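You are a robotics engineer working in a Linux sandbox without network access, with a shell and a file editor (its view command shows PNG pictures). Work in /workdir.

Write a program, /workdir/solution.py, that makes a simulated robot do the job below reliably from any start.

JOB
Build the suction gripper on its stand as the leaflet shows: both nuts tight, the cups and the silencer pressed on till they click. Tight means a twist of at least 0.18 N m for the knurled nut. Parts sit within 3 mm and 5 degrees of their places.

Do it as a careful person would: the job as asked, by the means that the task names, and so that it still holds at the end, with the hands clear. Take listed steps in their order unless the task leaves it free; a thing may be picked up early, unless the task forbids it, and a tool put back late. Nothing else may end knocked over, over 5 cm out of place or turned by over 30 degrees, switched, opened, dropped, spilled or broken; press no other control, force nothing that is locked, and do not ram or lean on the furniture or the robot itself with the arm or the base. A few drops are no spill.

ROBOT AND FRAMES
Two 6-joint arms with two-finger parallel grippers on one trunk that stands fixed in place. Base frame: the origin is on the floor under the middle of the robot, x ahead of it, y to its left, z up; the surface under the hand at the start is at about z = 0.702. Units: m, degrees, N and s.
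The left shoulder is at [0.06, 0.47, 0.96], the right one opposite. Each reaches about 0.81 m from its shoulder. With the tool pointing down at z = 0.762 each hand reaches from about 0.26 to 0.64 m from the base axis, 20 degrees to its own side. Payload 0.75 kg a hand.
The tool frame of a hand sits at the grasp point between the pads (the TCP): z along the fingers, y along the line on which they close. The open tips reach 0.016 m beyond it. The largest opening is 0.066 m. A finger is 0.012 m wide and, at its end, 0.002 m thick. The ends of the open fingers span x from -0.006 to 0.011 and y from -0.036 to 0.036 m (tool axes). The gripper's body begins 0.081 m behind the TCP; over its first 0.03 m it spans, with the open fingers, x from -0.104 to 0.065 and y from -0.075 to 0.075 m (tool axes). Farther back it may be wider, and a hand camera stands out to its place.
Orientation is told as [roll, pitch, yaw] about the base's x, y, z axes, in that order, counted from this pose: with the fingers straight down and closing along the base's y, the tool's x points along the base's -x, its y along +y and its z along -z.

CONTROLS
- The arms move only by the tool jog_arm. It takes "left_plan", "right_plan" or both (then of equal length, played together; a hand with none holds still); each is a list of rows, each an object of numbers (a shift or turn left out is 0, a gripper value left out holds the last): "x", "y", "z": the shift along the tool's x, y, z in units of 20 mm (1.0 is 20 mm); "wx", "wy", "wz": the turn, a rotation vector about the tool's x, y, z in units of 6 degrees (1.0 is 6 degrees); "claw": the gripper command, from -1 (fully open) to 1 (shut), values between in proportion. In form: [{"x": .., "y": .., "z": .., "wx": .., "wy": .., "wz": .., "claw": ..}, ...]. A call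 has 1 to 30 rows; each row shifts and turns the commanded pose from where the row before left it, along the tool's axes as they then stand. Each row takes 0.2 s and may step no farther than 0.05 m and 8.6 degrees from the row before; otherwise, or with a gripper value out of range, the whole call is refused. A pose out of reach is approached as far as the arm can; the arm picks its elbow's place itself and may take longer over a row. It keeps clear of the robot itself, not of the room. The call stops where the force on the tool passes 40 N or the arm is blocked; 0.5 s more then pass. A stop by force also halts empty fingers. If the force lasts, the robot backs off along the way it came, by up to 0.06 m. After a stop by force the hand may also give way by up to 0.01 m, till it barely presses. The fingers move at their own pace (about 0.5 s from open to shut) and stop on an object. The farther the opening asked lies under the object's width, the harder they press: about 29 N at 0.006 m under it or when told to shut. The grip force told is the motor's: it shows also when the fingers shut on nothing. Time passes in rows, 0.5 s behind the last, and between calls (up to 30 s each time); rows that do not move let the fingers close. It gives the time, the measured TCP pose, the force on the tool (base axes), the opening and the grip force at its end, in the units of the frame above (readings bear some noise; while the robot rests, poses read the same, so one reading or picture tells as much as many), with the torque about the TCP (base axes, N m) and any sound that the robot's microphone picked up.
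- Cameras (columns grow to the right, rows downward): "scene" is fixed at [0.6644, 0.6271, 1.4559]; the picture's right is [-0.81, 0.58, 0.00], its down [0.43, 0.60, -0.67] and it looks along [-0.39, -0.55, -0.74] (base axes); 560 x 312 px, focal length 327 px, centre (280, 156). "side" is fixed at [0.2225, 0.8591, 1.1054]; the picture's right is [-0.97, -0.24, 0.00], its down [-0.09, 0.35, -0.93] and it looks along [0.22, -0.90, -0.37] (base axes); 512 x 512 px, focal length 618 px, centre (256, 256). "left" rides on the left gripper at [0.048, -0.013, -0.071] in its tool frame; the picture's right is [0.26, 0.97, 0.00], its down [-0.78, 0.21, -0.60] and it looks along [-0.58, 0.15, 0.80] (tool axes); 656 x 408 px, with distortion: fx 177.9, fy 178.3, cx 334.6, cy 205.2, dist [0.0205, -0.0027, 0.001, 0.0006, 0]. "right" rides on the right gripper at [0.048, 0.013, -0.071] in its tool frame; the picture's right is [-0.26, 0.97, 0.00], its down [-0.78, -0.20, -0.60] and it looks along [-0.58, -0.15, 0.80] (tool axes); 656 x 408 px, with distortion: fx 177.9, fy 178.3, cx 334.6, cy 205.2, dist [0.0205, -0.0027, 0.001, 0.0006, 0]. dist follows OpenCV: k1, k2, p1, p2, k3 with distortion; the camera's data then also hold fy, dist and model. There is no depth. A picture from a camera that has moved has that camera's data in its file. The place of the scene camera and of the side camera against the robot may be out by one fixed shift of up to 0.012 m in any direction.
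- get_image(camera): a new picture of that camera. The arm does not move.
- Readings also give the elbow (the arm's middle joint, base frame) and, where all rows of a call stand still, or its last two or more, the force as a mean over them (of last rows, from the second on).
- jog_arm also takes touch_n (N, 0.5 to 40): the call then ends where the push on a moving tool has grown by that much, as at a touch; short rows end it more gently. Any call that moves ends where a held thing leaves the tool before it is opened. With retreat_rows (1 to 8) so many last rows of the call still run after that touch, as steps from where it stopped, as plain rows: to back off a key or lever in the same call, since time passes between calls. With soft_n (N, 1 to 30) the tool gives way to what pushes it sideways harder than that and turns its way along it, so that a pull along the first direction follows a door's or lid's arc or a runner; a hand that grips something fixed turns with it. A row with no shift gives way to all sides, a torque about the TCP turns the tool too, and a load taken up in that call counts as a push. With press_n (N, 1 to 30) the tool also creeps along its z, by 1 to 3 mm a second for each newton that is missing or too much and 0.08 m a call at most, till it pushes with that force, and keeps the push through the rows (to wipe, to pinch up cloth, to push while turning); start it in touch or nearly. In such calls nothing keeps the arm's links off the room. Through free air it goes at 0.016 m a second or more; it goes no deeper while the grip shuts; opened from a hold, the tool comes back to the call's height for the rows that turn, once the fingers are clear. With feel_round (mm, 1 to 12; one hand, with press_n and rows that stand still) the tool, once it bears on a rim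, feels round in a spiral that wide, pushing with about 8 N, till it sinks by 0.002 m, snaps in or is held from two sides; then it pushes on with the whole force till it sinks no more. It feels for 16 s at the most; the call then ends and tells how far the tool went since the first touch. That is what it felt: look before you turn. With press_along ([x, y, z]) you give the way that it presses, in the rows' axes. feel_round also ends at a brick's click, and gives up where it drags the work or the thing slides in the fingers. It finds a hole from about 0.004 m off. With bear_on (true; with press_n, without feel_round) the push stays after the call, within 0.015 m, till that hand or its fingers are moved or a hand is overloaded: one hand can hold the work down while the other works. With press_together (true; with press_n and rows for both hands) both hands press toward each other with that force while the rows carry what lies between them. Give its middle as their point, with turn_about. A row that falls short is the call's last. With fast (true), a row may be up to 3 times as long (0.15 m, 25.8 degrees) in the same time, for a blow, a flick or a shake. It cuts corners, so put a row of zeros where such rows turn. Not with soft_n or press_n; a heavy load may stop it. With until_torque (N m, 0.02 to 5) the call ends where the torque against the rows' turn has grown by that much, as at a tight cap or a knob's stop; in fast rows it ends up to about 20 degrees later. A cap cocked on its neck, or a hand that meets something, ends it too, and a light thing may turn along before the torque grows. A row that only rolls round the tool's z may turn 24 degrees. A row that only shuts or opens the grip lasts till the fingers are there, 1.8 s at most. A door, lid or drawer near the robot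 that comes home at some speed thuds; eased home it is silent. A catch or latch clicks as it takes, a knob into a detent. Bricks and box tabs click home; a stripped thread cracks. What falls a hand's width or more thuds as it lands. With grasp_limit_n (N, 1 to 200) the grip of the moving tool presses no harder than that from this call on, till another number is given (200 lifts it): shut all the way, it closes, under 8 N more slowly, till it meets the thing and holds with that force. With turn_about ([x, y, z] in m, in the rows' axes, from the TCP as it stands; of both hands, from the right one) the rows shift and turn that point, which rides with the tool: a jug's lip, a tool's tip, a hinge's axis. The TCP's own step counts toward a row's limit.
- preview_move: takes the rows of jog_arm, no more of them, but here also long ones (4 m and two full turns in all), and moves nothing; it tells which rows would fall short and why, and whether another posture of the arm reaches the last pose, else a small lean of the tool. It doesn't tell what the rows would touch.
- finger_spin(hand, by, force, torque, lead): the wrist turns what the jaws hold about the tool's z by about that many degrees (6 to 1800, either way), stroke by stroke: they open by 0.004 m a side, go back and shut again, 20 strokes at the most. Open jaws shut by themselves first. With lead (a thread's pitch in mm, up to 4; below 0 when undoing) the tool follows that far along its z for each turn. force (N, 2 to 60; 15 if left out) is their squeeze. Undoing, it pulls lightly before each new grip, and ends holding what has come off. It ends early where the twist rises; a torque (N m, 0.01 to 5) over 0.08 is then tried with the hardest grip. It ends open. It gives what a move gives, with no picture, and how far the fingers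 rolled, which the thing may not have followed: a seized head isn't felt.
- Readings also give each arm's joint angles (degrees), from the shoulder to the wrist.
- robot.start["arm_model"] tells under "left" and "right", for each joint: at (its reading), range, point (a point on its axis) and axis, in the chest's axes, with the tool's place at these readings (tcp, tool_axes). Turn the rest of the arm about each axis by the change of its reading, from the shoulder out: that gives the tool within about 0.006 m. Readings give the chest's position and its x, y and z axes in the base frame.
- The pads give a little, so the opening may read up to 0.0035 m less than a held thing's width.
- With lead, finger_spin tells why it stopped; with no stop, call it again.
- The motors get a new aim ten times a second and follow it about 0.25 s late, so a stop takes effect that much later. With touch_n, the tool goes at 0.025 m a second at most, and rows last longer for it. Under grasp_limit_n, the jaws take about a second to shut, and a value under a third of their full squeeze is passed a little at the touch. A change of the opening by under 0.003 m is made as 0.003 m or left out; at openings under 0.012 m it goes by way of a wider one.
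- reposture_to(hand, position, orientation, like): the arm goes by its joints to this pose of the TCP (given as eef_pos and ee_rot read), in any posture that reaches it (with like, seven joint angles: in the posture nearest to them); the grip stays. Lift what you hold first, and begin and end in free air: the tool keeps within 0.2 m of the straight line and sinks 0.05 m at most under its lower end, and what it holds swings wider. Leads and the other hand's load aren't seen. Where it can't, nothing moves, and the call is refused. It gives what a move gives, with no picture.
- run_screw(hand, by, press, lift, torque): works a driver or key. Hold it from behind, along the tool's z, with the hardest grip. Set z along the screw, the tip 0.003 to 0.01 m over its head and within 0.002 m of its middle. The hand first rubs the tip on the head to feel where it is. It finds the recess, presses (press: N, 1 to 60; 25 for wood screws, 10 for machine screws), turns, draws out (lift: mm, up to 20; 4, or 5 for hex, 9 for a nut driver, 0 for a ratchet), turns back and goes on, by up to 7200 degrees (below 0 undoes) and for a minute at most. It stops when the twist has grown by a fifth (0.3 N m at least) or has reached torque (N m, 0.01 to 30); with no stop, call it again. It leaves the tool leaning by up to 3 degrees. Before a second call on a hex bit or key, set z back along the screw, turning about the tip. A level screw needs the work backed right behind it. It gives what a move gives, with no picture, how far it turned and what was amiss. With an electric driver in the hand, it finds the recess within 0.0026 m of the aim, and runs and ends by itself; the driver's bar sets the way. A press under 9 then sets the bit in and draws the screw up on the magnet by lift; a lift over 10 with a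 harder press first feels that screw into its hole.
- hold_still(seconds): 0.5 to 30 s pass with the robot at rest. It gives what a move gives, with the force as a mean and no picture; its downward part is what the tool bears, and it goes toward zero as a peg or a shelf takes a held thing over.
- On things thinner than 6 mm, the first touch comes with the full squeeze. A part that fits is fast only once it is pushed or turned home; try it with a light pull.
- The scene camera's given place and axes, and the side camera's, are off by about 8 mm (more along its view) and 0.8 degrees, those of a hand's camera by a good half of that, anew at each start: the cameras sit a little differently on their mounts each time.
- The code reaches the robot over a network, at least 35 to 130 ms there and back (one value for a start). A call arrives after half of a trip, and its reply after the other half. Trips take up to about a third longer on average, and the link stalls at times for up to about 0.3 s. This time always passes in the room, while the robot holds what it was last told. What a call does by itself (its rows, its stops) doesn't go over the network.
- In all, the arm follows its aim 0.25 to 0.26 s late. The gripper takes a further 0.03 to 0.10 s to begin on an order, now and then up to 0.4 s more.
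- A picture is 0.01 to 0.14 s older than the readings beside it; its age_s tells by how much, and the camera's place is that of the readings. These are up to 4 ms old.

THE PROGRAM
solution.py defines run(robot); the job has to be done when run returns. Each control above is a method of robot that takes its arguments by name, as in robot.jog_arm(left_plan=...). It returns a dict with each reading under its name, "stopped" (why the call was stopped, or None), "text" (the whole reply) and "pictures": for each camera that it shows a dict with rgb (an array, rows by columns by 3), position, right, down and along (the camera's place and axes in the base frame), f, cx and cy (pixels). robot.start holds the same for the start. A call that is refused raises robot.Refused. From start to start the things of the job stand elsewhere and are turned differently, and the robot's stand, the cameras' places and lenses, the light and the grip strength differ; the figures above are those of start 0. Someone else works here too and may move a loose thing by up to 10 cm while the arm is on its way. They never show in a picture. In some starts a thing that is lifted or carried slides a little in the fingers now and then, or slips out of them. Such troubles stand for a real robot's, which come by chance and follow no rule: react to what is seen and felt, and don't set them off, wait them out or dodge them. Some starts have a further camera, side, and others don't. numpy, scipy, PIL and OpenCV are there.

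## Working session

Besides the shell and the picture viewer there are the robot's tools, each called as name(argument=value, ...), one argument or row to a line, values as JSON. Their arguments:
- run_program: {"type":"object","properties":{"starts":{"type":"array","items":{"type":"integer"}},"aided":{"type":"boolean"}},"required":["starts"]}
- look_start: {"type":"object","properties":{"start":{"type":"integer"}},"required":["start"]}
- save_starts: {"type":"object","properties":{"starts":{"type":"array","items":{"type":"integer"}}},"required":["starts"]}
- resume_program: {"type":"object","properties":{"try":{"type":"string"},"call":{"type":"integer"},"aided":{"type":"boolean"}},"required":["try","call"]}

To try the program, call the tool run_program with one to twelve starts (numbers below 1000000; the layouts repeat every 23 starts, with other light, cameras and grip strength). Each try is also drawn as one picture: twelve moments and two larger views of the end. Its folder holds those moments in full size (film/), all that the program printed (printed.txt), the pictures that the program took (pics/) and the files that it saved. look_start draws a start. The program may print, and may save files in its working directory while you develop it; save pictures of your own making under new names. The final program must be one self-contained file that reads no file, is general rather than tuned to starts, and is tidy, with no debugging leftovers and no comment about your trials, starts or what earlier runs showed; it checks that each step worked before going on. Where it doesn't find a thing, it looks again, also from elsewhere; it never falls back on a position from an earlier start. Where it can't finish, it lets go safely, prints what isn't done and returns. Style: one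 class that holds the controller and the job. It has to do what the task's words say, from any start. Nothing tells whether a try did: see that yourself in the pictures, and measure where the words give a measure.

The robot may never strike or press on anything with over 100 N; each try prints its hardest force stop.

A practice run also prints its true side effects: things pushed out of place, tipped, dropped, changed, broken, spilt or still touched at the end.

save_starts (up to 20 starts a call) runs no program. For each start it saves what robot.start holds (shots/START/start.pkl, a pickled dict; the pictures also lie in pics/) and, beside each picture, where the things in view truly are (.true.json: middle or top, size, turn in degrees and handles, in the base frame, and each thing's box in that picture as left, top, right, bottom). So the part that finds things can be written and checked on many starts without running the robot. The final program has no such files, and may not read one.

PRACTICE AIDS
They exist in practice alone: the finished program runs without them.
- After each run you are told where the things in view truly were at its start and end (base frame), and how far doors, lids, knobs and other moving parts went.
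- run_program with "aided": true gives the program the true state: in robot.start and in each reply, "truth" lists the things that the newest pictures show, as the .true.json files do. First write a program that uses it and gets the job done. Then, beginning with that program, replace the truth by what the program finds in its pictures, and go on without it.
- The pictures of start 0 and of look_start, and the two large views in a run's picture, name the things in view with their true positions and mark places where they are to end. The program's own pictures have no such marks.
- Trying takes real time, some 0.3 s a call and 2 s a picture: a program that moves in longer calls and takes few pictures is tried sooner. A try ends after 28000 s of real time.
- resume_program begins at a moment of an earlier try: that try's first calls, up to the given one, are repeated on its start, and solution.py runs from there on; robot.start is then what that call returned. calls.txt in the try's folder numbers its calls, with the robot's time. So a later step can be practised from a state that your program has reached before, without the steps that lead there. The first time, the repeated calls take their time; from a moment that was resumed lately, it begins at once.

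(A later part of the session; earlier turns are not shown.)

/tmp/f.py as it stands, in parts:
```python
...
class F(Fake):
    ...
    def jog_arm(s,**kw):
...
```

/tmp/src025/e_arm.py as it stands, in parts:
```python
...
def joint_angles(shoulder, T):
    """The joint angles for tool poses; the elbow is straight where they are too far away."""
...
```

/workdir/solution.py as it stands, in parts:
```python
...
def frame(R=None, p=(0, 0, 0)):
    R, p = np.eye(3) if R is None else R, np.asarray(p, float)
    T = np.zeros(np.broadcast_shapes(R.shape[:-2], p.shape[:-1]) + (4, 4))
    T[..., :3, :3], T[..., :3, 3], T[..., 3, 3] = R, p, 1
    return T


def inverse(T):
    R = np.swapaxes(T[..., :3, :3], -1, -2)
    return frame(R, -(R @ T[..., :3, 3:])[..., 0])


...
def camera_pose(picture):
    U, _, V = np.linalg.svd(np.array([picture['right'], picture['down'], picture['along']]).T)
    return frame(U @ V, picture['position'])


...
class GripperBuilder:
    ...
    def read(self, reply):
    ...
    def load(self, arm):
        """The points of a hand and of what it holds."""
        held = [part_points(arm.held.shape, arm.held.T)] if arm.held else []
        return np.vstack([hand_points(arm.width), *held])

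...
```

```bash
cd /workdir; sed -n 140,265p src/f_control.py; ls runs/025_start94 runs/025_start94/film; cat replay.py rerun.py | head -80; cat mk.sh
```

```text
            arm.play += change[arm.play_slots]
            arm.mount = twist(change[arm.mount_slots], arm.mount[:3, 3]) @ arm.mount
        for thing in self.things:
            thing.T = twist(change[thing.slots], apply(thing.T, thing.shape.centre)) @ thing.T

    # ------------------------------------------------------------ looking

    def snap(self, arm, picture=None):
        picture = picture or self.hear(self.robot.get_image(camera=arm.name))['pictures'][arm.name]
        self.note(arm, camera_pose(picture) @ inverse(arm.nominal))
        view = make_view(picture, None)
        view.arm, view.reading, view.width = arm, arm.reading, arm.width
        return self.aim(view)

    def aim(self, view):
        """Gives a view the best estimate of its camera's pose, for the reading noted last."""
        arm = view.arm
        view.T = self.tool(arm) @ arm.mount
        view.blinds = [(s, inverse(arm.mount) @ T) for s, T in fingers(view.width)]
        return view

    def track(self, view, thing):
        """Fits a thing (the manifold with all that is on it) in a view; if it is there, that improves all estimates."""
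        group = [t for t in self.things if t is thing or (thing is self.manifold and t.seat)]
        centre = self.middle(thing)
        H = self.sensitivity(view.arm, thing, centre)
        prior = H @ self.cov @ H.T + spread(0.15, 0.1)
        found = fit(view, [(t.shape, self.drawn(t)) for t in group], self.bodies(*group), centre, prior)
        least = 0.45 if found.share < 0.62 else 0.25 if found.share < 0.8 or thing.holder else 0.12
        good = (found.count >= 20 and found.merit > least * found.count and found.share >= 0.48
                and found.step @ np.linalg.solve(prior + spread(0.2, 0.2), found.step) < 40)
        if found.edges or thing.holder: print('      %s%s %.2f/%d q%.2f' % (thing.kind, '' if good else ' BAD', found.share, found.count, found.merit / max(found.count, 1)), np.round(found.step * SC, 1))  #DEV
        if good:
            self.absorb(H, prior, found)
            self.aim(view)
        return good

    def calibrate(self, view):
        """Finds how a camera sits on its mount from the fingers in its picture."""
        arm, tool = view.arm, self.tool(view.arm)
        H = self.sensitivity(arm, None, view.T[:3, 3])
        prior = H @ self.cov @ H.T + spread(0.1, 0.05)
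        view.blinds = []
        found = fit(view, [(s, tool @ T) for s, T in fingers(arm.width)], [], view.T[:3, 3], prior)
        if found.share > 0.75:
            self.absorb(H, prior, found)
        self.aim(view)
        return found.share > 0.75

    # ------------------------------------------------------------ moving

    def jog(self, arm, commands, **options):
        """Sends joint commands as rows, up to thirty a call; tells whether all of them ran."""
        commands = [q for a, b in zip([arm.command, *commands], commands)
                    for q in steps_between(arm.shoulder, a, b, 0.048, 8.4 * DEG)]
        for first in range(0, len(commands), 30):
            path = linkage(arm.shoulder, np.array([arm.command, *commands[first:first + 30]])).T
            rows = [dict(row_between(A, B), claw=arm.claw) for A, B in zip(path, path[1:])]
            self.read(self.robot.jog_arm(**{arm.name + '_plan': rows}, **options))
            halted = self.reply['stopped'] or 'out of reach' in self.reply['text']
            arm.command = arm.q.copy() if halted else np.array(commands[first:first + 30][-1])
            if arm.held and (arm.width < 5 * MM or 'left the tool' in (self.reply['stopped'] or '')):
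                self.drop(arm).lost = True
                raise RuntimeError('a part slipped out of the fingers')
            if halted:
                return False
        return True

    def drop(self, arm):
        """Notes that a hand no longer holds its part, and gives that part."""
        thing, T = arm.held, self.where(arm.held)
        arm.held, thing.holder, thing.sure = None, None, False
        self.reset(thing, T, spread(2.5, 3))
        return thing

    def slack(self, arm):
        """How far each joint's command leads it within its friction."""
        return np.clip(arm.command - arm.q - arm.sag, -DEAD_BAND, DEAD_BAND)

    def commands(self, arm, waypoints, *pace):
        """The rows of joint commands that take the readings through waypoints, and the slack they end with."""
        here, last, slack, rows = arm.q, arm.command, self.slack(arm), []
        for q in waypoints:
            slack += (np.sign(q - here) * DEAD_BAND - slack) * np.clip(np.abs(q - here) / (0.08 * DEG) - 0.3, 0, 1)
            rows += steps_between(arm.shoulder, last, q + arm.sag + slack, *pace)
            here, last = q, rows[-1]
        return rows, slack

    def follow(self, arm, waypoints, pace=0.04, free=True):
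        """Takes the joint readings through waypoints; in free air, learns how far the joints sag."""
        rows, slack = self.commands(arm, waypoints, pace)
        done = self.jog(arm, rows)
        if free:
            if not done:
                raise RuntimeError('the arm was stopped on its way')
            trust = np.where(DEAD_BAND > 0, np.abs(slack) > 0.9 * DEAD_BAND, 0.4)
            arm.sag = np.clip(arm.sag + trust * (arm.command - arm.q - slack - arm.sag), -6 * DEG, 6 * DEG)
        return done

    def line(self, arm, goal, pace=0.02, free=True):
        """Moves the tool straight to a pose."""
        start = self.tool(arm)
        step = difference(goal, start)
        count = int(max(norm(step[:3]) / min(pace, 0.02), norm(step[3:]) / (7 * DEG))) + 1
        poses = np.array([twist(step * k / count, start[:3, 3]) @ start for k in range(1, count + 1)])
        return self.follow(arm, self.joints(arm, poses), pace * 2, free)

    def correction(self, arm, goal, point):
        """The joint readings that best bring a point of the tool to a near pose, without turning stiff joints back."""
        motion = goal @ inverse(self.tool(arm))
        weights = 1 / np.array([0.3 * MM, 0.3 * MM, 0.8 * MM, 0.7 * DEG, 0.7 * DEG, 0.5 * DEG])
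        miss = weights * np.r_[apply(motion, point) - point, rotvec(motion[:3, :3])]
        J = weights[:, None] * jacobian(arm.shoulder, arm.q + arm.offset, point)
        leaning, options = self.slack(arm)[:3] / DEAD_BAND[:3], []
        for used in product((0, 1), repeat=3):
            step = np.linalg.lstsq(J * (*used, 1, 1, 1), miss, rcond=1e-6)[0]
            options.append((norm(J @ step - miss) ** 2 + (3.5 - 3 * np.sign(step[:3]) * leaning) @ used, step))
        return arm.q + min(options, key=lambda option: option[0])[1]

    def nudge(self, arm, step, pace=0.004):
        """Adds to the joint commands as they stand."""
        return self.jog(arm, steps_between(arm.shoulder, arm.command, arm.command + step, pace))

    def grip(self, arm, opening, **options):
        arm.claw = float(np.clip(1 - 2 * opening / WIDEST, -1, 1))
        self.jog(arm, [arm.command], **options)
runs/025_start94:
calls.txt
film
film.png
pics
printed.txt
solution.py

runs/025_start94/film:
00_0s.png
01_20s.png
02_47s.png
03_71s.png
04_95s.png
05_115s.png
06_166s.png
07_226s.png
08_266s.png
09_331s.png
10_389s.png
11_436s.png
# replays a logged try with its own code and stores every track() call: python3 replay.py RUN  -> /tmp/seen_RUN.pkl
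from vdev import *
import io,contextlib
class Done(BaseException): pass
class Replay:
    class Refused(Exception): pass
    def __init__(s,run,upto): s.run=run; s.start,s.L=tap(run); s.n=0; s.upto=upto or len(s.L); s.truth=None
    def __getattr__(s,name):
        def call(**kw):
            if s.n>=s.upto: raise Done()
            l=s.L[s.n]; s.n+=1; r=dict(l['r'])
            if l['name']!=name: print('DIVERGED',s.n,file=sys.stderr); raise Done()
            if name=='get_image': c=kw['camera']; r['pictures']={c:dict(r['pictures'][c],rgb=rgb(s.run,l))}
            return r
        return call
def replay(run,upto=None):
    g={'__name__':'x'}; exec(open(f'/workdir/runs/{run}/solution.py').read(),g); g['save']=lambda *a:None
    C=g['GripperBuilder']; rob=Replay(run,upto); seen=[]; track=C.track
    def tr(b,view,thing,*a,**k):
        if thing.kind not in PLATES+FIXTURES or thing.holder:
            c=b.middle(thing); H=b.sensitivity(view.arm,thing,c)
            seen.append(dict(n=view.n,arm=view.arm.name,view={k:v for k,v in vars(view).items() if k in('gain','lens','T','bend','width')},mount=view.arm.mount.copy(),kind=thing.kind,T=b.drawn(thing),centre=c,prior=H@b.cov@H.T+spread(.15,.1),held=thing.holder is not None,
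                 others=[(t.kind,b.where(t)) for t in b.things if t is not thing and not t.lost],tool=b.tool(view.arm)))
            seen[-1]['good']=r=track(b,view,thing,*a,**k); seen[-1]['after']=b.drawn(thing); return r
        return track(b,view,thing,*a,**k)
    C.track=tr
    with contextlib.redirect_stdout(io.StringIO()):
        try: g['experiment'](rob)
        except Done: pass
    pickle.dump(seen,open(f'/tmp/seen_{run}.pkl','wb')); print(run,len(seen),rob.n)
def load(run):
    st,L=tap(run); S=[Record(**s) for s in pickle.load(open(f'/tmp/seen_{run}.pkl','rb'))]
    for s in S: s.run=run; s.l=L[s.n-1]
    return S
def viewof(s):
    v=Record(**s.view); v.rgb=rgb(s.run,s.l); v.blinds=[(h,inverse(s.mount)@T) for h,T in fingers(v.width)]; return v
def others(s): return [(SHAPES[k],T) for k,T in s.others]
if __name__=='__main__':
    for run in sys.argv[1:]: replay(run)
# replays a logged try offline with the code it ran; collects what track() saw
from vdev import *
import io,contextlib
class Done(BaseException): pass
class Replay:
    class Refused(Exception): pass
    def __init__(s,run,upto=None): s.run=run; s.start,s.L=tap(run); s.i=0; s.tag=''; s.upto=upto or len(s.L); s.truth=s.start.get('truth')
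    def __getattr__(s,name):
        def call(**kw):
            if s.i>=s.upto: raise Done()
            while s.L[s.i]['name']!=name or name=='get_image' and s.L[s.i]['tag']!=s.tag:
                if name!='get_image': return s.reply
                if s.L[s.i]['name']=='get_image':
                    if s.tag=='': return s.shot
                else: s.reply=s.L[s.i]['r']; s.b.read(s.reply)
                s.i+=1
                if s.i>=s.upto: raise Done()
            l=s.L[s.i]; s.i+=1; r=dict(l['r']); s.last=l
            if name!='get_image': s.reply=r
            if name=='get_image':
                c=kw['camera']; p=dict(r['pictures'][c]); r['pictures']={c:p}
                if 'rgb' not in p: p['rgb']=rgb(s.run,l)
                s.shot=r
            return r
        return call
def rerun(run,upto=None,patch=None,entry='experiment',quiet=True,code=None):
    g={'__name__':'x'}; exec(open(code or f'/workdir/runs/{run}/solution.py').read(),g); d='/tmp/x_'+run.split('_')[1]; os.makedirs(d,exist_ok=True); os.chdir(d); C=g['GripperBuilder']; rob=Replay(run,upto); seen=[]; box=Record(b=None,g=g,robot=rob)
    track=C.track; init=C.__init__
    def tr(b,view,thing,*a,**k):
        r=track(b,view,thing,*a,**k)
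        seen.append(Record(n=rob.i,tag=rob.last['tag'] if rob.i else '',view=Record(**vars(view)),kind=thing.kind,T=b.where(thing),held=thing.holder is not None,res=r,id=[t is thing for t in b.things].index(True),others=[(t.kind,b.where(t)) for t in b.things if t is not thing and not t.lost],tool=b.tool(view.arm),width=view.arm.width)); return r
    def ini(b,*a,**k): box.b=rob.b=b; init(b,*a,**k)
    C.track=tr; C.__init__=ini
    if patch: patch(g)
    with contextlib.redirect_stdout(io.StringIO()) if quiet else contextlib.nullcontext():
        try: g[entry](rob)
        except Done: pass
    os.chdir('/workdir'); box.seen=seen; return box
#!/bin/bash
# mk.sh [experiment.py] : builds solution.py
cd /workdir
if [ -n "$1" ]; then cat src/[a-y]_*.py devrun.py "$@" > solution.py; else cat src/[a-z]_*.py | grep -v '#DEV$' > solution.py; fi
python3 -c "import ast;ast.parse(open('solution.py').read())" && wc -l solution.py
```

```bash
cd /workdir; cat runs/025_start101/printed.txt; echo; cat runs/025_start106/printed.txt | head -12; ls runs/025_start101 ; cat ed.py; cat src/h_find.py | sed -n 120,239p
```

```text
Setback (nut): a nut slid down its stud, so it is upside down
Setback (red): a part did not go in
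The gripper is built.

Setback (stem): a part is not where it was
Setback (nut): the fingers missed a nut
Setback (nut): a nut did not get tight
Setback (nut): a nut did not get tight
Setback (nut): a part (nut) was not found
Setback (nut): a part (nut) was not found
Setback (nut): a part (nut) was not found
Setback (nut): a part (nut) was not found
Setback (nut): a part (nut) was not found
Setback (nut): a part (nut) was not found
Setback (nut): a part (nut) was not found
Setback (nut): a part (nut) was not found
calls.txt
film
film.png
pics
printed.txt
solution.py
def sub(p,*pairs):
    p='/workdir/'+p; s=open(p).read()
    for a,b in pairs:
        if isinstance(a,tuple): i=s.index(a[0]); j=s.index(a[1],i) if a[1] else len(s); s=s[:i]+b+s[j:]
        else:
            assert a in s,(p,a); s=s.replace(a,b)
    open(p,'w').write(s)
        for view in views:
            self.note(view.arm, view.reading)
            self.aim(view)
            for thing in things:
                if norm(self.middle(thing) - view.T[:3, 3]) < 0.3:
                    self.track(view, thing)
        self.read(self.reply)

    def sweep(self):
        """Views of the whole table."""
        x, views = self.stand.T[0, 3], []
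        for arm in sorted(self.arms, key=lambda arm: arm.parked):
            for k, y in enumerate(np.arange(0.03, 0.55, 0.115) * arm.side):
                spots = np.array([(x + ahead, y, TABLE) for ahead in (-0.13, -0.02, 0.09)[::(-1) ** k]])
                for spot in spots[self.on_table(spots, -0.03)]:
                    views += self.glance(spot, 0.11, [unit(view.T[:3, 3] - spot) for view in views[-1:]], [arm])
        return views

    def take_stock(self, views, kinds):
        """Drops the loose things that views should show but don't, then looks for them and for missing kinds."""
        for thing in self.of('rack', 'board', *GRASPS):
            others = self.bodies(thing)
            some = [] if thing.lost or thing.holder else showing(views, self.middle(thing), others, 0.25)[:3]
            found = len(some) > 1 and fit_views(some, thing.shape, thing.T, spread(2, 3), others)
            if found and found.quality < 0.2 and found.share < 0.7:
                print('  GONE', thing.kind, self.middle(thing) * 1e3)  #DEV
                thing.lost, kinds = True, [*kinds, thing.kind]
        self.find_plates(views, kinds)
        for view in views:
            view.blind = covered(view, [(s, view.T @ T) for s, T in view.blinds])
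        for kind in (*HUES, *RINGS):
            if kind in kinds:
                self.find_parts(views, kind)

    def find_plates(self, views, wanted):
        near = sorted(views, key=lambda view: view.T[2, 3])
        for kinds, foot in ((('manifold',), 0), (('keeper',), 0.014), (('keeper',), 0), *[(('rack', 'board'), 0)] * 2):
            missing = {thing.kind: thing for thing in self.of(*kinds) if thing.lost and thing.kind in wanted}
            found = missing and self.best_plate(near, list(missing), TABLE + foot, self.bodies())
            if found:
                thing, thing.sure = missing[found.kind], True
                self.reset(thing, found.T, flat(4, 1.5, 1.5))
                if found.kind in PLATES:
                    self.review(views, [thing])
                if foot and self.of('feet')[0].lost:
                    self.reset(self.of('feet')[0], shifted(thing.T, -UP * foot), spread(2, 1))
                print('  found', thing.kind, self.middle(thing) * 1e3, np.arctan2(thing.T[1, 0], thing.T[0, 0]) / DEG)  #DEV

    def find_parts(self, views, kind):
        """Tries the places where views agree on a hint for a kind of small part."""
        missing = [thing for thing in self.of(kind) if thing.lost]
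        if not missing:
            return
        grid = np.meshgrid(np.arange(0.15, 0.8, 0.004), np.arange(-0.62, 0.62, 0.004), TABLE)
        grid = np.stack(grid, -1).reshape(-1, 3)
        places = grid[self.on_table(grid)][:, None] + np.outer([8, 17, 27, 38, 50, 64, 80], UP) * MM
        gaps, scores = np.ones(places.shape[:2]), None
        for s, T in self.bodies():
            near = norm(places - apply(T, s.centre)) < s.radius + 0.03
            gaps[near] = np.minimum(gaps[near], distance(s, apply(inverse(T), places[near])))
        free = (gaps > 2 * MM) & ((places[..., 2] < TABLE + 0.055) | (gaps < 0.025))
        for _ in range(len(missing) + (10 if kind in RINGS else 4)):
            scores = hints(views, kind, places, self.bodies()) if scores is None else scores
            at = np.unravel_index((scores * free).argmax(), free.shape)
            if not missing or not (scores * free)[at] > 0.03:
                break
            free &= norm((places - places[at]) * (1, 1, 0.6)) > 0.015
            if self.recognise(views, missing[0], places[at]):
                missing, scores = missing[1:], None

    def recognise(self, views, thing, point):
        """Tries whether views show a small part near a point, and looks closer where the answer is doubtful."""
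        kind, bodies = thing.kind, self.bodies()
        some = showing(views, point + 4 * MM * UP, [body for body in bodies if body[0].blocks], 0.35)[:4]
        if not some:
            return False
        found, close = identify(some, kind, point, bodies), len(showing(some, point + 4 * MM * UP, [], 0.16)) > 1
        print('    %s hint' % kind, point * 1e3, len(some), close, 'q %.2f m %.0f s %.2f' % (found.quality, found.merit, found.share), apply(found.T, SHAPES[kind].centre) * 1e3, 'tilt %.0f' % (np.arccos(found.T[2, 2]) / DEG))  #DEV
        if not close and 0.2 < found.quality and (found.quality < 0.6 or len(some) < 3):
            point, close = apply(found.T, thing.shape.centre), True
            found = identify(self.circle(point) + some[:1], kind, point, self.bodies())
            print('      closer q %.2f m %.0f s %.2f' % (found.quality, found.merit, found.share), apply(found.T, SHAPES[kind].centre) * 1e3, 'tilt %.0f' % (np.arccos(found.T[2, 2]) / DEG))  #DEV
        if found.quality > (0.6 if kind == 'spacer' else 0.2 if found.share > 0.76 else 0.45):
            thing.sure = close or found.T[2, 2] > 0.99
            self.reset(thing, self.way_up(thing, found.T) if kind == 'nut' else found.T, spread(2, 4))
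            print('  found', kind, self.middle(thing) * 1e3, 'axis', found.T[:3, 2], 'q %.2f' % found.quality)  #DEV
        return not thing.lost

    def way_up(self, nut, T):
        """Pictures don't tell a nut's top: it stays where it was known to be, and is otherwise taken to be up."""
        nut.sided = nut.sided and abs(T[:3, 2] @ nut.T[:3, 2]) > 0.7
        return T if T[:3, 2] @ (nut.T[:3, 2] if nut.sided else UP) >= 0 else T @ flip('nut')

    def recognise_plate(self, views, thing):
        some = sorted(views, key=lambda view: norm(view.T[:3, 3] - self.middle(thing)))[:5]
        found = fallen_plate(some, thing.kind, thing.T, self.bodies())
        print('    fallen q %.2f m %.0f s %.2f' % (found.quality, found.merit, found.share), apply(found.T, thing.shape.centre) * 1e3, found.T[:3, 2])  #DEV
        if found.quality > 0.55 and (blueness(some, thing.shape, found.T) > 0.5) == (thing is self.manifold):
            thing.sure = True
            self.reset(thing, found.T, spread(2, 1.5))

    def seek(self, thing):
        """Finds a part anew: where it was last, then round about, then all over the table."""
        place = self.middle(thing)
        place[2] = min(place[2], TABLE + 0.03 + 0.03 * (norm(place[:2] - self.stand.T[:2, 3]) < 0.12))
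        thing.lost = True
        ring = place + np.array([(x, y, 0) for x, y in ((-0.07, 0.07), (0.05, 0.07), (0.05, -0.07), (-0.07, -0.07))])
        views = []
        for stage in range(0 if self.on_table(place[None], 0.05)[0] else 2, 3):
            if thing.lost:
                print('  seek', thing.kind, 'stage', stage, place * 1e3)  #DEV
                views += (self.circle(place) if stage == 0 else self.sweep() if stage == 2 else
                          [view for spot in ring for view in self.glance(spot, 0.09)])
                self.take_stock(views, [thing.kind])
                if views and thing.kind in PLATES:
                    self.recognise_plate(views, thing)
                elif thing.lost and stage == 0:
                    self.recognise(views, thing, self.middle(thing))
        if thing.lost:
            raise RuntimeError(f'a part ({thing.kind}) was not found')
```

```bash
cd /workdir; cat src/e_arm.py; cat > /tmp/q94.py <<'E'
import json,glob,pickle,numpy as np
g={'__name__':'x'}; exec(open('/workdir/solution.py').read(),g); globals().update({k:v for k,v in g.items() if not k.startswith('__')})
fs=sorted(glob.glob('/workdir/runs/025_start94/pics/*left*.json'))
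print(len(fs)); 
st=json.load(open('/workdir/start0/pics/000_left.json')); print(st.keys())
np.set_printoptions(precision=1,suppress=True)
R=np.array([[0.26,0.97,0.0],[-0.78,0.21,-0.60],[-0.58,0.15,0.80]]).T
u,s,vt=np.linalg.svd(R); nominal=frame(u@vt,(0.048,-0.013,-0.071))
import os
for f in fs[-22:]:
    p=json.load(open(f)); T=camera_pose(p)@inverse(nominal)
    sh=np.array([0.06,0.47,0.96])
    print(os.path.basename(f), T[:3,3]*1e3, T[:3,2]*100, np.degrees(joint_angles(sh,T)))
E
python3 /tmp/q94.py
```

```text
# ---------------------------------------------------------------- the arm

UPPER_ARM, FOREARM, HAND = np.array([0.05955, 0.0, 0.3]), 0.3, 0.1997
STRAIGHT = np.arctan2(UPPER_ARM[0], UPPER_ARM[2])
FLANGE = spin(1, np.pi / 2)
DOWNWARD = np.diag([-1.0, 1.0, -1.0])
LOWEST, HIGHEST = np.radians([[-150, -60, 20, -120, 12, -171], [150, 69.8, 160, 120, 122, 171]])
DEAD_BAND = np.radians([0.3, 0.7, 0.38, 0, 0, 0])
STIFFNESS = np.array([90.0, 265.0, 227.0, 30.0, 65.0, 10.0])
PLAY = np.diag(np.radians([0.05, 0.08, 0.1, 0.12, 0.12, 0.12]) ** 2)
WIDEST, MOST_FRICTION = 0.066, 18.0


def linkage(shoulder, q):
    """For joint angles: the tool's pose, the joints' axes and a point on each."""
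    turret = spin(2, q[..., 0])
    upper = turret @ spin(1, q[..., 1])
    fore = upper @ spin(1, q[..., 2] - np.pi / 2)
    rolled = fore @ spin(0, q[..., 3])
    bent = rolled @ spin(1, q[..., 4])
    elbow = shoulder + upper @ UPPER_ARM
    wrist = elbow + fore[..., 0] * FOREARM
    T = frame(bent @ spin(0, q[..., 5]) @ FLANGE, wrist + bent[..., 0] * HAND)
    axes = [turret[..., 2], turret[..., 1], upper[..., 1], fore[..., 0], rolled[..., 1], bent[..., 0]]
    return Record(T=T, axes=axes, points=[shoulder, shoulder, elbow, wrist, wrist, wrist])


def jacobian(shoulder, q, centre):
    """The shift of a point on the tool, and the tool's turn, for each joint."""
    links = linkage(shoulder, q)
    return np.r_[np.cross(links.axes, centre - np.array(links.points)).T, np.array(links.axes).T]


def joint_angles(shoulder, T):
    """The joint angles for tool poses; the elbow is straight where they are too far away."""
    wrist = T[..., :3, 3] - T[..., :3, 2] * HAND - shoulder
    turn, out, up = np.arctan2(wrist[..., 1], wrist[..., 0]), norm(wrist[..., :2]), wrist[..., 2]
    length, span = norm(UPPER_ARM), norm(wrist)
    cosine = (length ** 2 + span ** 2 - FOREARM ** 2) / (2 * length * span)
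    lean = np.arctan2(out, up) - np.arccos(np.clip(cosine, -1, 1))
    lift = lean - STRAIGHT
    slope = np.arctan2(length * np.cos(lean) - up, out - length * np.sin(lean))
    M = np.swapaxes(spin(2, turn) @ spin(1, slope), -1, -2) @ T[..., :3, :3] @ FLANGE.T
    return np.stack([turn, lift, slope - lift + np.pi / 2, np.arctan2(M[..., 1, 0], -M[..., 2, 0]),
                     np.arccos(np.clip(M[..., 0, 0], -1, 1)), np.arctan2(M[..., 0, 1], M[..., 0, 2])], -1)


def leeway(q):
    """How far the joints are from the nearest end of their range; for a nearly straight elbow, by the reach left."""
    reach = 2 * FOREARM * (np.cos((LOWEST[2] - STRAIGHT) / 2) - np.cos((q[..., 2] - STRAIGHT) / 2))
    return np.minimum(np.minimum(q - LOWEST, HIGHEST - q).min(-1), reach / 0.12)


def steps_between(shoulder, first, last, pace, turn=8 * DEG):
    """Joint angles from after a first to a last set, at which the tool moves and turns no more than so far."""
    poses = linkage(shoulder, np.linspace(first, last, 9)).T
    steps = np.array([difference(B, A) for A, B in zip(poses, poses[1:])])
    count = int(8 * max(norm(steps[:, :3]).max() / pace, norm(steps[:, 3:]).max() / turn)) + 1
    return list(np.linspace(first, last, count + 1)[1:])


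def pointing(p, heading=0.0, tilt=0.0, roll=0.0):
    """A tool pose: fingers down, tilted toward a heading, and rolled about themselves."""
    return frame(spin(2, heading) @ spin(1, -np.asarray(tilt)) @ DOWNWARD @ spin(2, roll), p)


def lever(R, offset):
    """Carries a small motion from axes R to the outer axes and to a point at an offset."""
    return np.block([[R, np.cross(R.T, offset).T], [np.zeros((3, 3)), R]])


def row_between(A, B):
    step = inverse(A) @ B
    return dict(zip(('x', 'y', 'z', 'wx', 'wy', 'wz'),
                    np.r_[step[:3, 3] / 0.02, rotvec(step[:3, :3]) / (6 * DEG)].tolist()))
44
dict_keys(['position', 'right', 'down', 'along', 'f', 'cx', 'cy', 'fy', 'dist', 'model', 'age_s'])
124_left.json [391.4 169.4 752.3] [ 67.1  -4.2 -74.1] [ -56.    35.3  118.8   95.    32.3 -143.4]
126_left.json [405.9 168.5 739.2] [ 66.9  -4.6 -74.2] [ -54.    38.3  116.3   97.9   31.3 -144.9]
136_left.json [416.9 171.1 754.4] [ 65.1  -3.1 -75.8] [ -52.2   35.9  114.9   90.1   29.7 -134.9]
139_left.json [501.6 -36.4 778.7] [  3.7 -67.5 -73.7] [-40.6  63.3  49.4 -44.4  44.3  72.4]
144_left.json [506.6 -39.8 779.4] [  5.8 -69.8 -71.4] [-40.4  63.7  49.3 -46.9  42.6  75. ]
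151_left.json [508.3 -42.6 774.5] [  7.7 -71.9 -69. ] [-40.4  64.2  50.4 -50.6  40.1  78.6]
157_left.json [506.8 -41.  780.6] [  5.3 -71.3 -69.9] [-40.2  63.8  49.5 -49.   42.6  76.9]
165_left.json [509.4 -42.1 780.4] [  7.4 -73.7 -67.2] [-40.   63.6  51.2 -53.1  40.3  81. ]
171_left.json [505.2 -39.5 778.2] [  5.6 -71.2 -70. ] [-40.2  63.4  50.7 -49.6  41.8  77.5]
179_left.json [511.6 -43.2 781.7] [  7.9 -74.5 -66.3] [-39.9  63.8  50.9 -54.   40.   81.9]
184_left.json [507.5 -41.  780.7] [  5.8 -72.3 -68.8] [-40.1  63.7  50.3 -50.7  41.8  78.6]
192_left.json [507.4 -45.3 785.4] [  5.8 -74.7 -66.2] [-40.   63.6  50.4 -53.9  41.5  81.2]
197_left.json [504.8 -38.8 777.1] [  5.1 -71.6 -69.6] [-40.1  63.5  51.  -50.4  41.9  78.5]
205_left.json [511.5 -46.4 786.2] [  7.9 -75.3 -65.3] [-40.   63.7  50.5 -54.7  40.2  82.9]
210_left.json [505.2 -38.4 777.8] [  4.8 -71.3 -70. ] [-40.   63.6  50.5 -49.7  42.5  77.5]
218_left.json [512.4 -43.1 779.8] [  8.5 -74.  -66.7] [-40.   64.   50.7 -53.4  39.6  82. ]
223_left.json [502.9 -38.7 775. ] [  4.4 -71.5 -69.8] [-40.1  63.7  51.1 -50.5  42.2  77.2]
226_left.json [503.  -39.5 773.5] [  4.9 -73.4 -67.8] [-40.   63.7  52.2 -53.8  41.1  80.7]
233_left.json [509.2 -43.6 785.8] [  6.7 -76.2 -64.4] [-39.7  63.2  52.  -56.9  40.4  84.4]
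239_left.json [507.8 -40.6 781.1] [  6.6 -74.6 -66.3] [-39.8  63.1  52.3 -55.   40.4  82.6]
243_left.json [508.1 -38.9 775.2] [  8.4 -75.5 -65.1] [-39.7  63.   54.4 -58.3  38.3  86.7]
249_left.json [503.1 -36.7 782.9] [  4.7 -73.6 -67.5] [-39.7  62.1  53.5 -54.   41.5  81.3]
```

View /workdir/runs/025_start94/film.png

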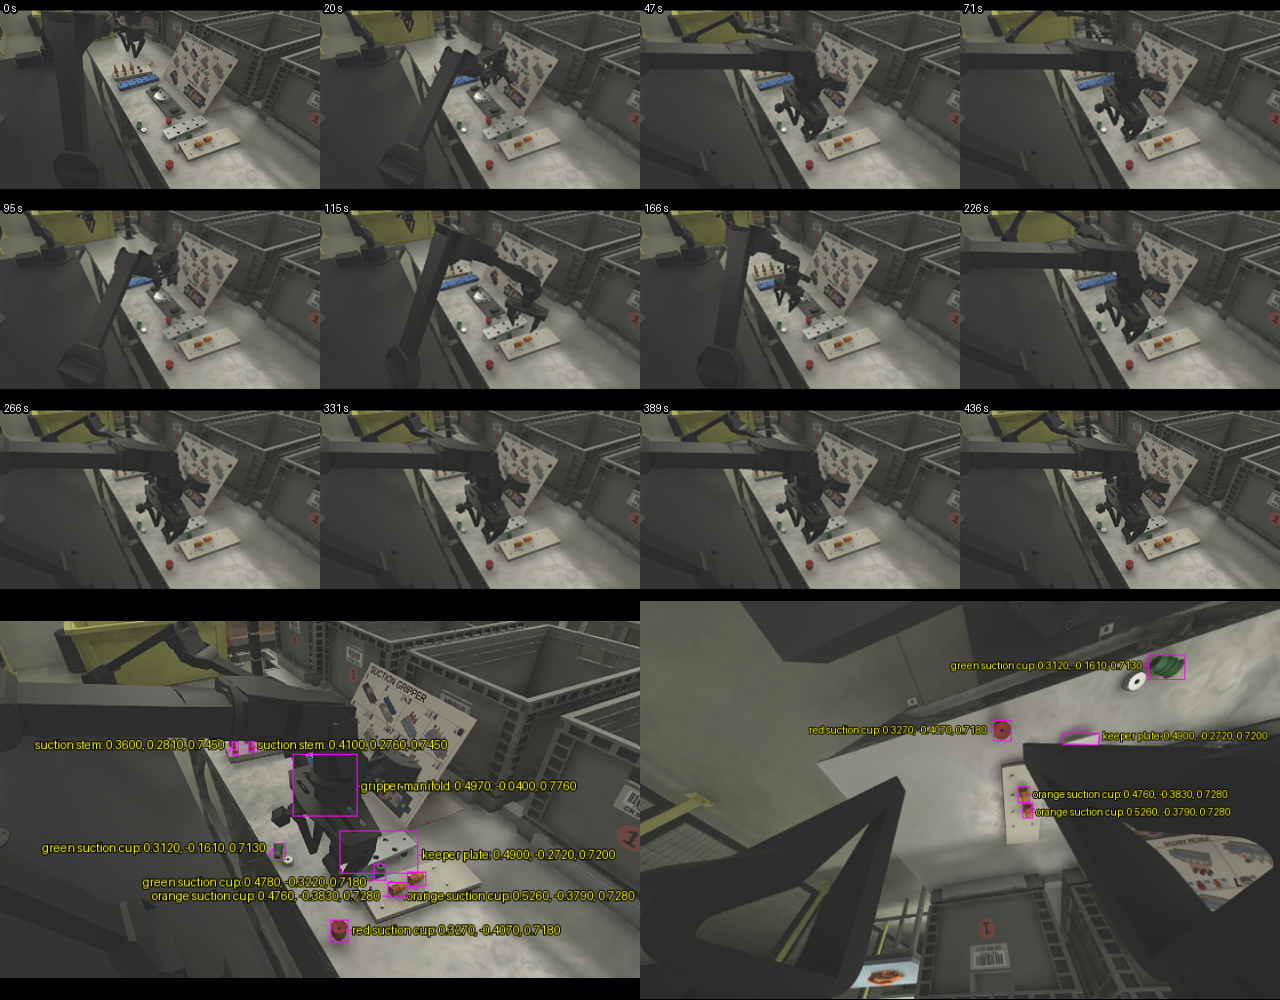

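```bash
cd /workdir; cat src/i_plan.py; sed -n 1,119p src/h_find.py | grep -n "def look" -A22
```

```text
    # ------------------------------------------------------------ planning

    def grasp_costs(self, arm, kind, poses, grasps, bodies, lenient=0):
        """What it costs an arm to hold a part, for each pose, grasp and symmetry; lenient cuts the margins."""
        T = poses[:, None, None] @ SYMMETRIES[kind] @ np.array([grasp.T for grasp in grasps])[:, None]
        costs = np.full(T.shape[:3], np.inf)
        at = np.array(np.nonzero((T[..., 2, 2] < (-0.4 if lenient else -0.49)) & (np.abs(T[..., 2, 1]) < 0.6)))
        tools = T[tuple(at)]
        behind = tools @ frame(None, (0, 0, -0.045))
        room = np.min([leeway(self.joints(arm, P)) for P in (tools, behind, shifted(tools, UP * 0.055))], axis=0)
        room -= 0 if lenient else 0.7 * DEG
        widths = np.array([grasp.width for grasp in grasps])[at[1]]
        for width in np.unique(widths):
            keep, gaps = np.flatnonzero((widths == width) & (room > 0)), 0.02
            for P, opening in ((tools, width + 8 * MM), (tools, width - 2 * MM), (behind, width + 8 * MM)):
                if len(keep):
                    free = clearance(P[keep], hand_points(opening), bodies, 0.012)
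                    gaps = np.minimum(gaps, free + 1.5 * MM * lenient)
                    keep, gaps = keep[gaps > 0], gaps[gaps > 0]
            tilts = np.arccos(np.clip(-tools[keep, 2, 2], -1, 1))
            costs[tuple(at[:, keep])] = (4 * MM / (gaps + MM) + 24 * (room[keep] / DEG + 1) ** -1.5
                                         + tilts ** 2 + tilts ** 6)
        return costs

    def seat_costs(self, arm, seat, grasps, bodies, lenient=0):
        """The same at a seat, for each grasp and symmetry; a nut needs room to be turned."""
        pose = self.seat_pose(seat)
        costs = self.grasp_costs(arm, seat.kind, pose[None], grasps, bodies, lenient)[0]
        if seat.kind == 'nut':
            q = self.joints(arm, pose @ SYMMETRIES['nut'] @ np.array([grasp.T for grasp in grasps])[:, None])
            costs = np.where(np.abs(q - np.roll(q, 1, axis=1)).max(2) < JERK, costs, np.inf)
            costs = np.max([np.roll(costs, k, axis=1) for k in range(4)], axis=0)
        return costs + np.array([[grasp.cost] for grasp in grasps])

    def take_costs(self, arm, thing, bodies, lenient=0):
        """The same for a loose part; one that lies may also be taken askew, since it turns as the fingers shut."""
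        pose = raised(thing.shape, thing.T, TABLE)
        skews = SKEWS if abs(pose[2, 2]) < 0.3 and thing.kind not in RINGS else SKEWS[:1]
        poses = np.array([twist(np.r_[0, 0, 0, UP * skew], self.middle(thing)) @ pose for skew in skews])
        costs = self.grasp_costs(arm, thing.kind, poses, GRASPS[thing.kind], bodies, lenient)
        tolls = [[grasp.toll] for grasp in GRASPS[thing.kind]]
        return np.hstack([cost + 7 * bool(skew) for cost, skew in zip(costs, skews)]) + tolls

    def stopovers(self, thing):
        """Free places and steady ways in which a part can be put down to be taken anew."""
        s, (x, y) = thing.shape, self.stand.T[:2, 3]
        bodies = self.obstacles(thing) + [(ROOM_OVER_STAND, self.stand.T)]
        spots = np.array([(x + ahead, side, TABLE + 0.008) for ahead in np.arange(-0.17, 0.12, 0.02)
                          for side in np.arange(-0.42, 0.43, 0.02)])
        if thing.kind in PLATES:
            poses = np.array([resting(s, np.eye(3), spot) for spot in spots[np.abs(spots[:, 1]) < 0.25]])
            turns = np.array([twist(np.r_[0, 0, 0, UP * k * 15 * DEG], s.centre) for k in range(24)])
            poses = (poses[:, None] @ turns).reshape(-1, 4, 4)
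            corners = apply(poses, s.blocks[0].corners)
            poses = poses[self.on_table(corners.reshape(-1, 3), 0.02).reshape(-1, 8).all(1)]
            gaps = clearance(poses, part_points(s, np.eye(4)), bodies[:-1], floor=0)
            return poses[gaps > min(0.012, max(0.004, gaps.max() - 0.004))]
        spots = spots[self.on_table(spots, -0.03)]
        gaps = clearance(frame(None, spots), np.zeros((1, 4)), bodies, 0.06, floor=0)
        merits = np.minimum(gaps, 0.205 - x + spots[:, 0]) - 0.08 * np.abs(spots[:, 1] - y / 2)
        chosen = []
        for k in np.argsort(-merits):
            if len(chosen) < 8 and gaps[k] > s.radius + 5 * MM and all(norm(spots[k] - p) > 0.065 for p in chosen):
                chosen.append(spots[k])
        turns = directions((LYING_TILTS[thing.kind], 0, *[180] * (thing.kind in ('nut', *CUPS))), 12)
        return np.array([resting(s, R, spot) for spot in chosen for R in turns]).reshape(-1, 4, 4)

    def route(self, thing, seat, aside=False, direct=False, lenient=0):
        """The cheapest way to get a part to a seat, by way of the table if need be (or, with aside, for sure).

        Gives the cost, and the first leg's arm, grasp, pose of taking and pose of leaving (None for the seat)."""
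        kind, grasps, bodies, held = thing.kind, GRASPS[thing.kind], self.obstacles(thing), thing.holder is not None
        noise = lambda costs: costs + self.rng.random(costs.shape) * min(thing.failures, 3)
        if held:
            arms, first = [thing.holder], [Record(**{**vars(thing.grasp), 'T': inverse(thing.T)})]
            takes = np.zeros((1, 1, 1))
        else:
            arms, first = self.arms, grasps
            takes = noise(np.array([self.take_costs(arm, thing, bodies, lenient) for arm in arms]))
        ends = noise(np.array([self.seat_costs(arm, seat, first, bodies, held + lenient) for arm in arms]))
        totals = takes.min(2) + ends.min(2) + (np.inf if aside else 0)
        a, g = np.unravel_index(totals.argmin(), totals.shape)
        best = Record(cost=totals[a, g], goal=None, turn=SYMMETRIES[kind][ends[a, g].argmin()])
        if direct:
            return min(best.cost, 8 + takes.min())
        stops = self.stopovers(thing) if best.cost > (12 if held else 7) and np.isfinite(takes).any() else []
        if held and lenient > 1:
            stops = np.array([*stops, thing.origin])
        if len(stops):
            lying = np.abs(stops[:, 2, 2]) < 0.5
            unsteady = 2.0 * lying * (kind in (*RINGS, 'stem')) + 2.0 * ~lying * (kind == 'silencer')
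            later = bodies + [(STACK, self.stand.T)] * aside
            holds = np.array([self.grasp_costs(arm, kind, stops, grasps, later, lenient) for arm in self.arms])
            legs = holds.min(3) + [grasp.toll for grasp in grasps]
            finals = np.array([self.seat_costs(arm, seat, grasps, bodies, lenient).min(1) for arm in self.arms])
            rest = 3 + unsteady + (legs + finals[:, None]).min((0, 2))
            for _ in range(2):
                rest = np.minimum(rest, 3 + unsteady + (legs + (legs + rest[:, None]).min(1)[:, None]).min((0, 2)))
            rest = np.minimum(rest, 60.0) if aside or held else rest
            holds = noise(self.grasp_costs(arms[0], kind, stops, first, bodies, 1 + lenient)[None] if held else holds)
            totals = takes.min(2)[:, None] + holds.min(3) + rest[:, None]
            if totals.min() < best.cost:
                a, p, g = np.unravel_index(totals.argmin(), totals.shape)
                best = Record(cost=totals.min(), goal=stops[p], turn=SYMMETRIES[kind][holds[a, p, g].argmin()])
        if np.isinf(best.cost) and lenient < 2:
            return self.route(thing, seat, aside, lenient=lenient + 1)
        skew, start = divmod(takes[a, g].argmin(), len(SYMMETRIES[kind]))
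        best.thing, best.arm, best.grasp = thing, arms[a], first[g]
        best.start, best.skew = SYMMETRIES[kind][start], SKEWS[skew]
        print('  route' + '!' * lenient, kind, 'held' if held else self.middle(thing) * 1e3, '%.1f' % best.cost, best.arm.name, 'skew %.0f' % (best.skew / DEG), 'endwise' if best.grasp.toll == 4 else 'toll %.1f' % best.grasp.toll, 'beta %.0f h %.0f' % (np.arctan2(best.grasp.T[:2, 2] @ -best.grasp.T[:2, 0] if held else best.grasp.T[0, 2], -best.grasp.T[2, 2]) / DEG, apply(best.grasp.T, best.grasp.pinch)[2] * 1e3), 'seat' if best.goal is None else (best.goal[:3, 3] * 1e3, best.goal[:3, 2]))  #DEV
        return best
4:    def look(self, arm):
5-        """Takes a picture and tracks the held part and the large, well-known things in it."""
6-        view = self.snap(arm)
7-        if arm.held:
8-            self.doubt(arm.held, spread(np.array([0.3, 0.05, 0.3]), np.array([0.2, 1, 0.2])))
9-            view.held = self.track(view, arm.held)
10-            if not view.held:
11-                swivel = 10 if np.isinf(arm.held.grasp.cost) else 1.5
12-                self.doubt(arm.held, spread(np.array([5, 0.5, 5]), np.array([swivel, 10, swivel])))
13-                view.held = self.track(view, arm.held)
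14-        for thing in [self.manifold, *self.of('keeper'), *([] if self.manifold.seat else [self.stand])]:
15-            if not thing.lost and thing.holder is None and norm(self.middle(thing) - view.T[:3, 3]) < 0.35:
16-                self.track(view, thing)
17-        return view
18-
19-    def glance(self, point, back, sides=(), arms=None):
20-        """Looks at a point from close by, with a free line of sight and away from the sides already seen."""
21-        tilts, headings, backs = (a.ravel() for a in np.meshgrid(
22-            np.radians([-15, 0, 15, 30, 45]), np.arange(24) * 15 * DEG, back + np.array([0, 0.04, 0.09, 0.16])))
23-        poses = pointing(point, headings, tilts) @ frame(None, np.c_[0 * backs - 0.012, 0 * backs, -backs])
24-        around = [(s, T) for s, T in self.bodies() if distance(s, apply(inverse(T), point[None]))[0] > 0]
25-        best = None
26-        for arm in arms or self.arms:
```

```bash
cd /workdir; cat > solution.py <<'E'
def run(robot):
    print(robot.start['text'])
    r = robot.hold_still(seconds=0.5)
    print('HOLD', r['text'])
    for rows in ([dict(z=-0.25, x=0.0)] * 4, [dict(z=-0.5)] * 4):
        print('PREVIEW', robot.preview_move(left_plan=rows)['text'])
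        r = robot.jog_arm(left_plan=rows)
        print('JOG', r['text'])
E
```

```text
(no output)
```

resume_program(
  try="025_start94",
  call=223,
)

```text
start 94: the program ran to its end; ended at 375 s after 5 calls; force stops 0; side effects: sg manifold is still touched; picture: runs/026_start94/film.png
truly, at the start (base frame, m): gripper manifold middle [0.455, 0.177, 0.729], turned 0.0 degrees; keeper plate middle [0.49, -0.272, 0.72], turned 0.0 degrees; suction stem middle [0.365, 0.329, 0.745], turned -96.0 degrees; suction stem middle [0.36, 0.281, 0.745], turned -96.0 degrees; suction stem middle [0.415, 0.324, 0.745], turned -96.0 degrees; suction stem middle [0.41, 0.276, 0.745], turned -96.0 degrees; suction stem middle [0.464, 0.319, 0.745], turned -96.0 degrees; suction stem middle [0.46, 0.271, 0.745], turned -96.0 degrees; spacer middle [0.514, 0.314, 0.733], turned -96.0 degrees; spacer middle [0.509, 0.266, 0.733], turned -96.0 degrees; green suction cup middle [0.312, -0.161, 0.713], turned 165.0 degrees; green suction cup middle [0.478, -0.322, 0.718], turned 100.0 degrees; red suction cup middle [0.442, -0.206, 0.718], turned 75.0 degrees; red suction cup middle [0.327, -0.407, 0.718], turned -164.0 degrees; orange suction cup middle [0.526, -0.379, 0.728], turned 95.0 degrees; orange suction cup middle [0.476, -0.383, 0.728], turned 68.0 degrees
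truly, at the end (base frame, m): gripper manifold middle [0.492, -0.001, 0.798], turned -90.0 degrees; keeper plate middle [0.49, -0.272, 0.72], turned 0.0 degrees; suction stem middle [0.365, 0.329, 0.745], turned -96.0 degrees; suction stem middle [0.36, 0.281, 0.745], turned -96.0 degrees; suction stem middle [0.415, 0.324, 0.745], turned -96.0 degrees; suction stem middle [0.41, 0.276, 0.745], turned -96.0 degrees; suction stem middle [0.464, 0.319, 0.745], turned -96.0 degrees; suction stem middle [0.46, 0.271, 0.745], turned -96.0 degrees; spacer middle [0.514, 0.314, 0.733], turned -96.0 degrees; spacer middle [0.509, 0.266, 0.733], turned -96.0 degrees; green suction cup middle [0.312, -0.161, 0.713], turned 165.0 degrees; green suction cup middle [0.478, -0.322, 0.718], turned 100.0 degrees; red suction cup middle [0.442, -0.206, 0.718], turned 75.0 degrees; red suction cup middle [0.327, -0.407, 0.718], turned -164.0 degrees; orange suction cup middle [0.526, -0.379, 0.728], turned 95.0 degrees; orange suction cup middle [0.476, -0.383, 0.728], turned 68.0 degrees
ft hand): the arm was blocked; the commanded pose is now the measured one
HOLD time_s: 371.7
left_eef_pos: [0.4981, -0.0337, 0.7776]
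left_ee_rot: [-2.5, -47.7, -84.5]
left_wrist_force: [-1.9, 0.9, -4.2]
left_mean force: [-1.65, 1.43, -3.31]
left_moment: [0.06, 0.1, 0.02]
left_grip_width: 0.0558
left_grip_force: 24.8
left_joint angles: [39.4, 62.0, 0.0, 55.0, 55.7, 42.0, -82.4]
left_elbow: [0.2861, 0.2841, 1.048]
right_eef_pos: [0.272, -0.4585, 0.9767]
right_ee_rot: [-0.6, 0.5, -4.6]
right_wrist_force: [0.3, -0.5, 0.1]
right_mean force: [0.22, -0.14, 0.05]
right_moment: [0.0, 0.04, 0.0]
right_grip_width: 0.066
right_grip_force: 0.0
right_joint angles: [3.6, -25.3, 0.0, 130.9, -0.6, 75.1, 8.3]
right_elbow: [-0.014, -0.4751, 1.257]
chest position: [0.0001, -0.0001, 0.9601]
chest axes: [[1.0, 0.0, -0.0001], [0.0, 1.0, 0.0], [0.0001, 0.0, 1.0]]
stops so far: 8
PREVIEW every row is in reach
JOG time_s: 373.1
left_eef_pos: [0.492, -0.0207, 0.7749]
left_ee_rot: [-3.5, -46.9, -84.1]
left_wrist_force: [7.1, -6.4, -6.9]
left_moment: [0.01, -0.06, 0.02]
left_grip_width: 0.0558
left_grip_force: 25.4
left_joint angles: [38.8, 59.9, 0.0, 59.7, 57.2, 41.9, -85.1]
left_elbow: [0.286, 0.2891, 1.0591]
right_eef_pos: [0.272, -0.4585, 0.9767]
right_ee_rot: [-0.6, 0.5, -4.6]
right_wrist_force: [-0.3, -0.4, -0.1]
right_moment: [-0.04, -0.01, -0.03]
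right_grip_width: 0.066
right_grip_force: 0.0
right_joint angles: [3.6, -25.3, 0.0, 130.9, -0.6, 75.1, 8.3]
right_elbow: [-0.014, -0.4751, 1.257]
left joints allow a turn about the tool's z of: [90.0, -260.0]
chest position: [0.0001, -0.0001, 0.9601]
chest axes: [[1.0, 0.0, -0.0001], [0.0, 1.0, 0.0], [0.0001, 0.0, 1.0]]
stops so far: 8
PREVIEW every row is in reach
JOG time_s: 374.5
left_eef_pos: [0.4917, 0.0127, 0.7952]
left_ee_rot: [-4.0, -46.3, -83.6]
left_wrist_force: [7.0, -6.2, -9.2]
left_moment: [0.15, -0.05, 0.02]
left_grip_width: 0.0558
left_grip_force: 25.3
left_joint angles: [36.0, 53.4, 0.0, 68.5, 58.4, 42.9, -88.8]
left_elbow: [0.2833, 0.307, 1.0911]
right_eef_pos: [0.272, -0.4585, 0.9767]
right_ee_rot: [-0.6, 0.5, -4.6]
right_wrist_force: [-0.5, 0.2, 0.7]
right_moment: [0.05, -0.02, 0.02]
right_grip_width: 0.066
right_grip_force: 0.1
right_joint angles: [3.6, -25.3, 0.0, 130.9, -0.6, 75.1, 8.3]
right_elbow: [-0.014, -0.4751, 1.257]
left joints allow a turn about the tool's z of: [80.0, -260.0]
chest position: [0.0001, -0.0001, 0.9601]
chest axes: [[1.0, 0.0, -0.0001], [0.0, 1.0, 0.0], [0.0001, 0.0, 1.0]]
stops so far: 8
```

```bash
cd /workdir; cp /tmp/final025.py solution.py; cat runs/026*/printed.txt | grep -v '^right\|^chest' | cut -c1-400
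```

```text
time_s: 370.6
left_eef_pos: [0.4983, -0.0337, 0.7786]
left_ee_rot: [-2.5, -47.7, -84.5]
left_wrist_force: [-1.3, 1.3, -3.5]
left_moment: [0.05, 0.12, 0.01]
left_grip_width: 0.0558
left_grip_force: 25.1
left_joint angles: [39.4, 62.0, 0.0, 55.0, 55.7, 42.1, -82.4]
left_elbow: [0.2861, 0.2841, 1.048]
left joints allow a turn about the tool's z of: [90.0, -250.0]
stops so far: 8
stopped in row 6 (left hand): the arm was blocked; the commanded pose is now the measured one
HOLD time_s: 371.7
left_eef_pos: [0.4981, -0.0337, 0.7776]
left_ee_rot: [-2.5, -47.7, -84.5]
left_wrist_force: [-1.9, 0.9, -4.2]
left_mean force: [-1.65, 1.43, -3.31]
left_moment: [0.06, 0.1, 0.02]
left_grip_width: 0.0558
left_grip_force: 24.8
left_joint angles: [39.4, 62.0, 0.0, 55.0, 55.7, 42.0, -82.4]
left_elbow: [0.2861, 0.2841, 1.048]
stops so far: 8
PREVIEW every row is in reach
JOG time_s: 373.1
left_eef_pos: [0.492, -0.0207, 0.7749]
left_ee_rot: [-3.5, -46.9, -84.1]
left_wrist_force: [7.1, -6.4, -6.9]
left_moment: [0.01, -0.06, 0.02]
left_grip_width: 0.0558
left_grip_force: 25.4
left_joint angles: [38.8, 59.9, 0.0, 59.7, 57.2, 41.9, -85.1]
left_elbow: [0.286, 0.2891, 1.0591]
left joints allow a turn about the tool's z of: [90.0, -260.0]
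stops so far: 8
PREVIEW every row is in reach
JOG time_s: 374.5
left_eef_pos: [0.4917, 0.0127, 0.7952]
left_ee_rot: [-4.0, -46.3, -83.6]
left_wrist_force: [7.0, -6.2, -9.2]
left_moment: [0.15, -0.05, 0.02]
left_grip_width: 0.0558
left_grip_force: 25.3
left_joint angles: [36.0, 53.4, 0.0, 68.5, 58.4, 42.9, -88.8]
left_elbow: [0.2833, 0.307, 1.0911]
left joints allow a turn about the tool's z of: [80.0, -260.0]
stops so far: 8
```

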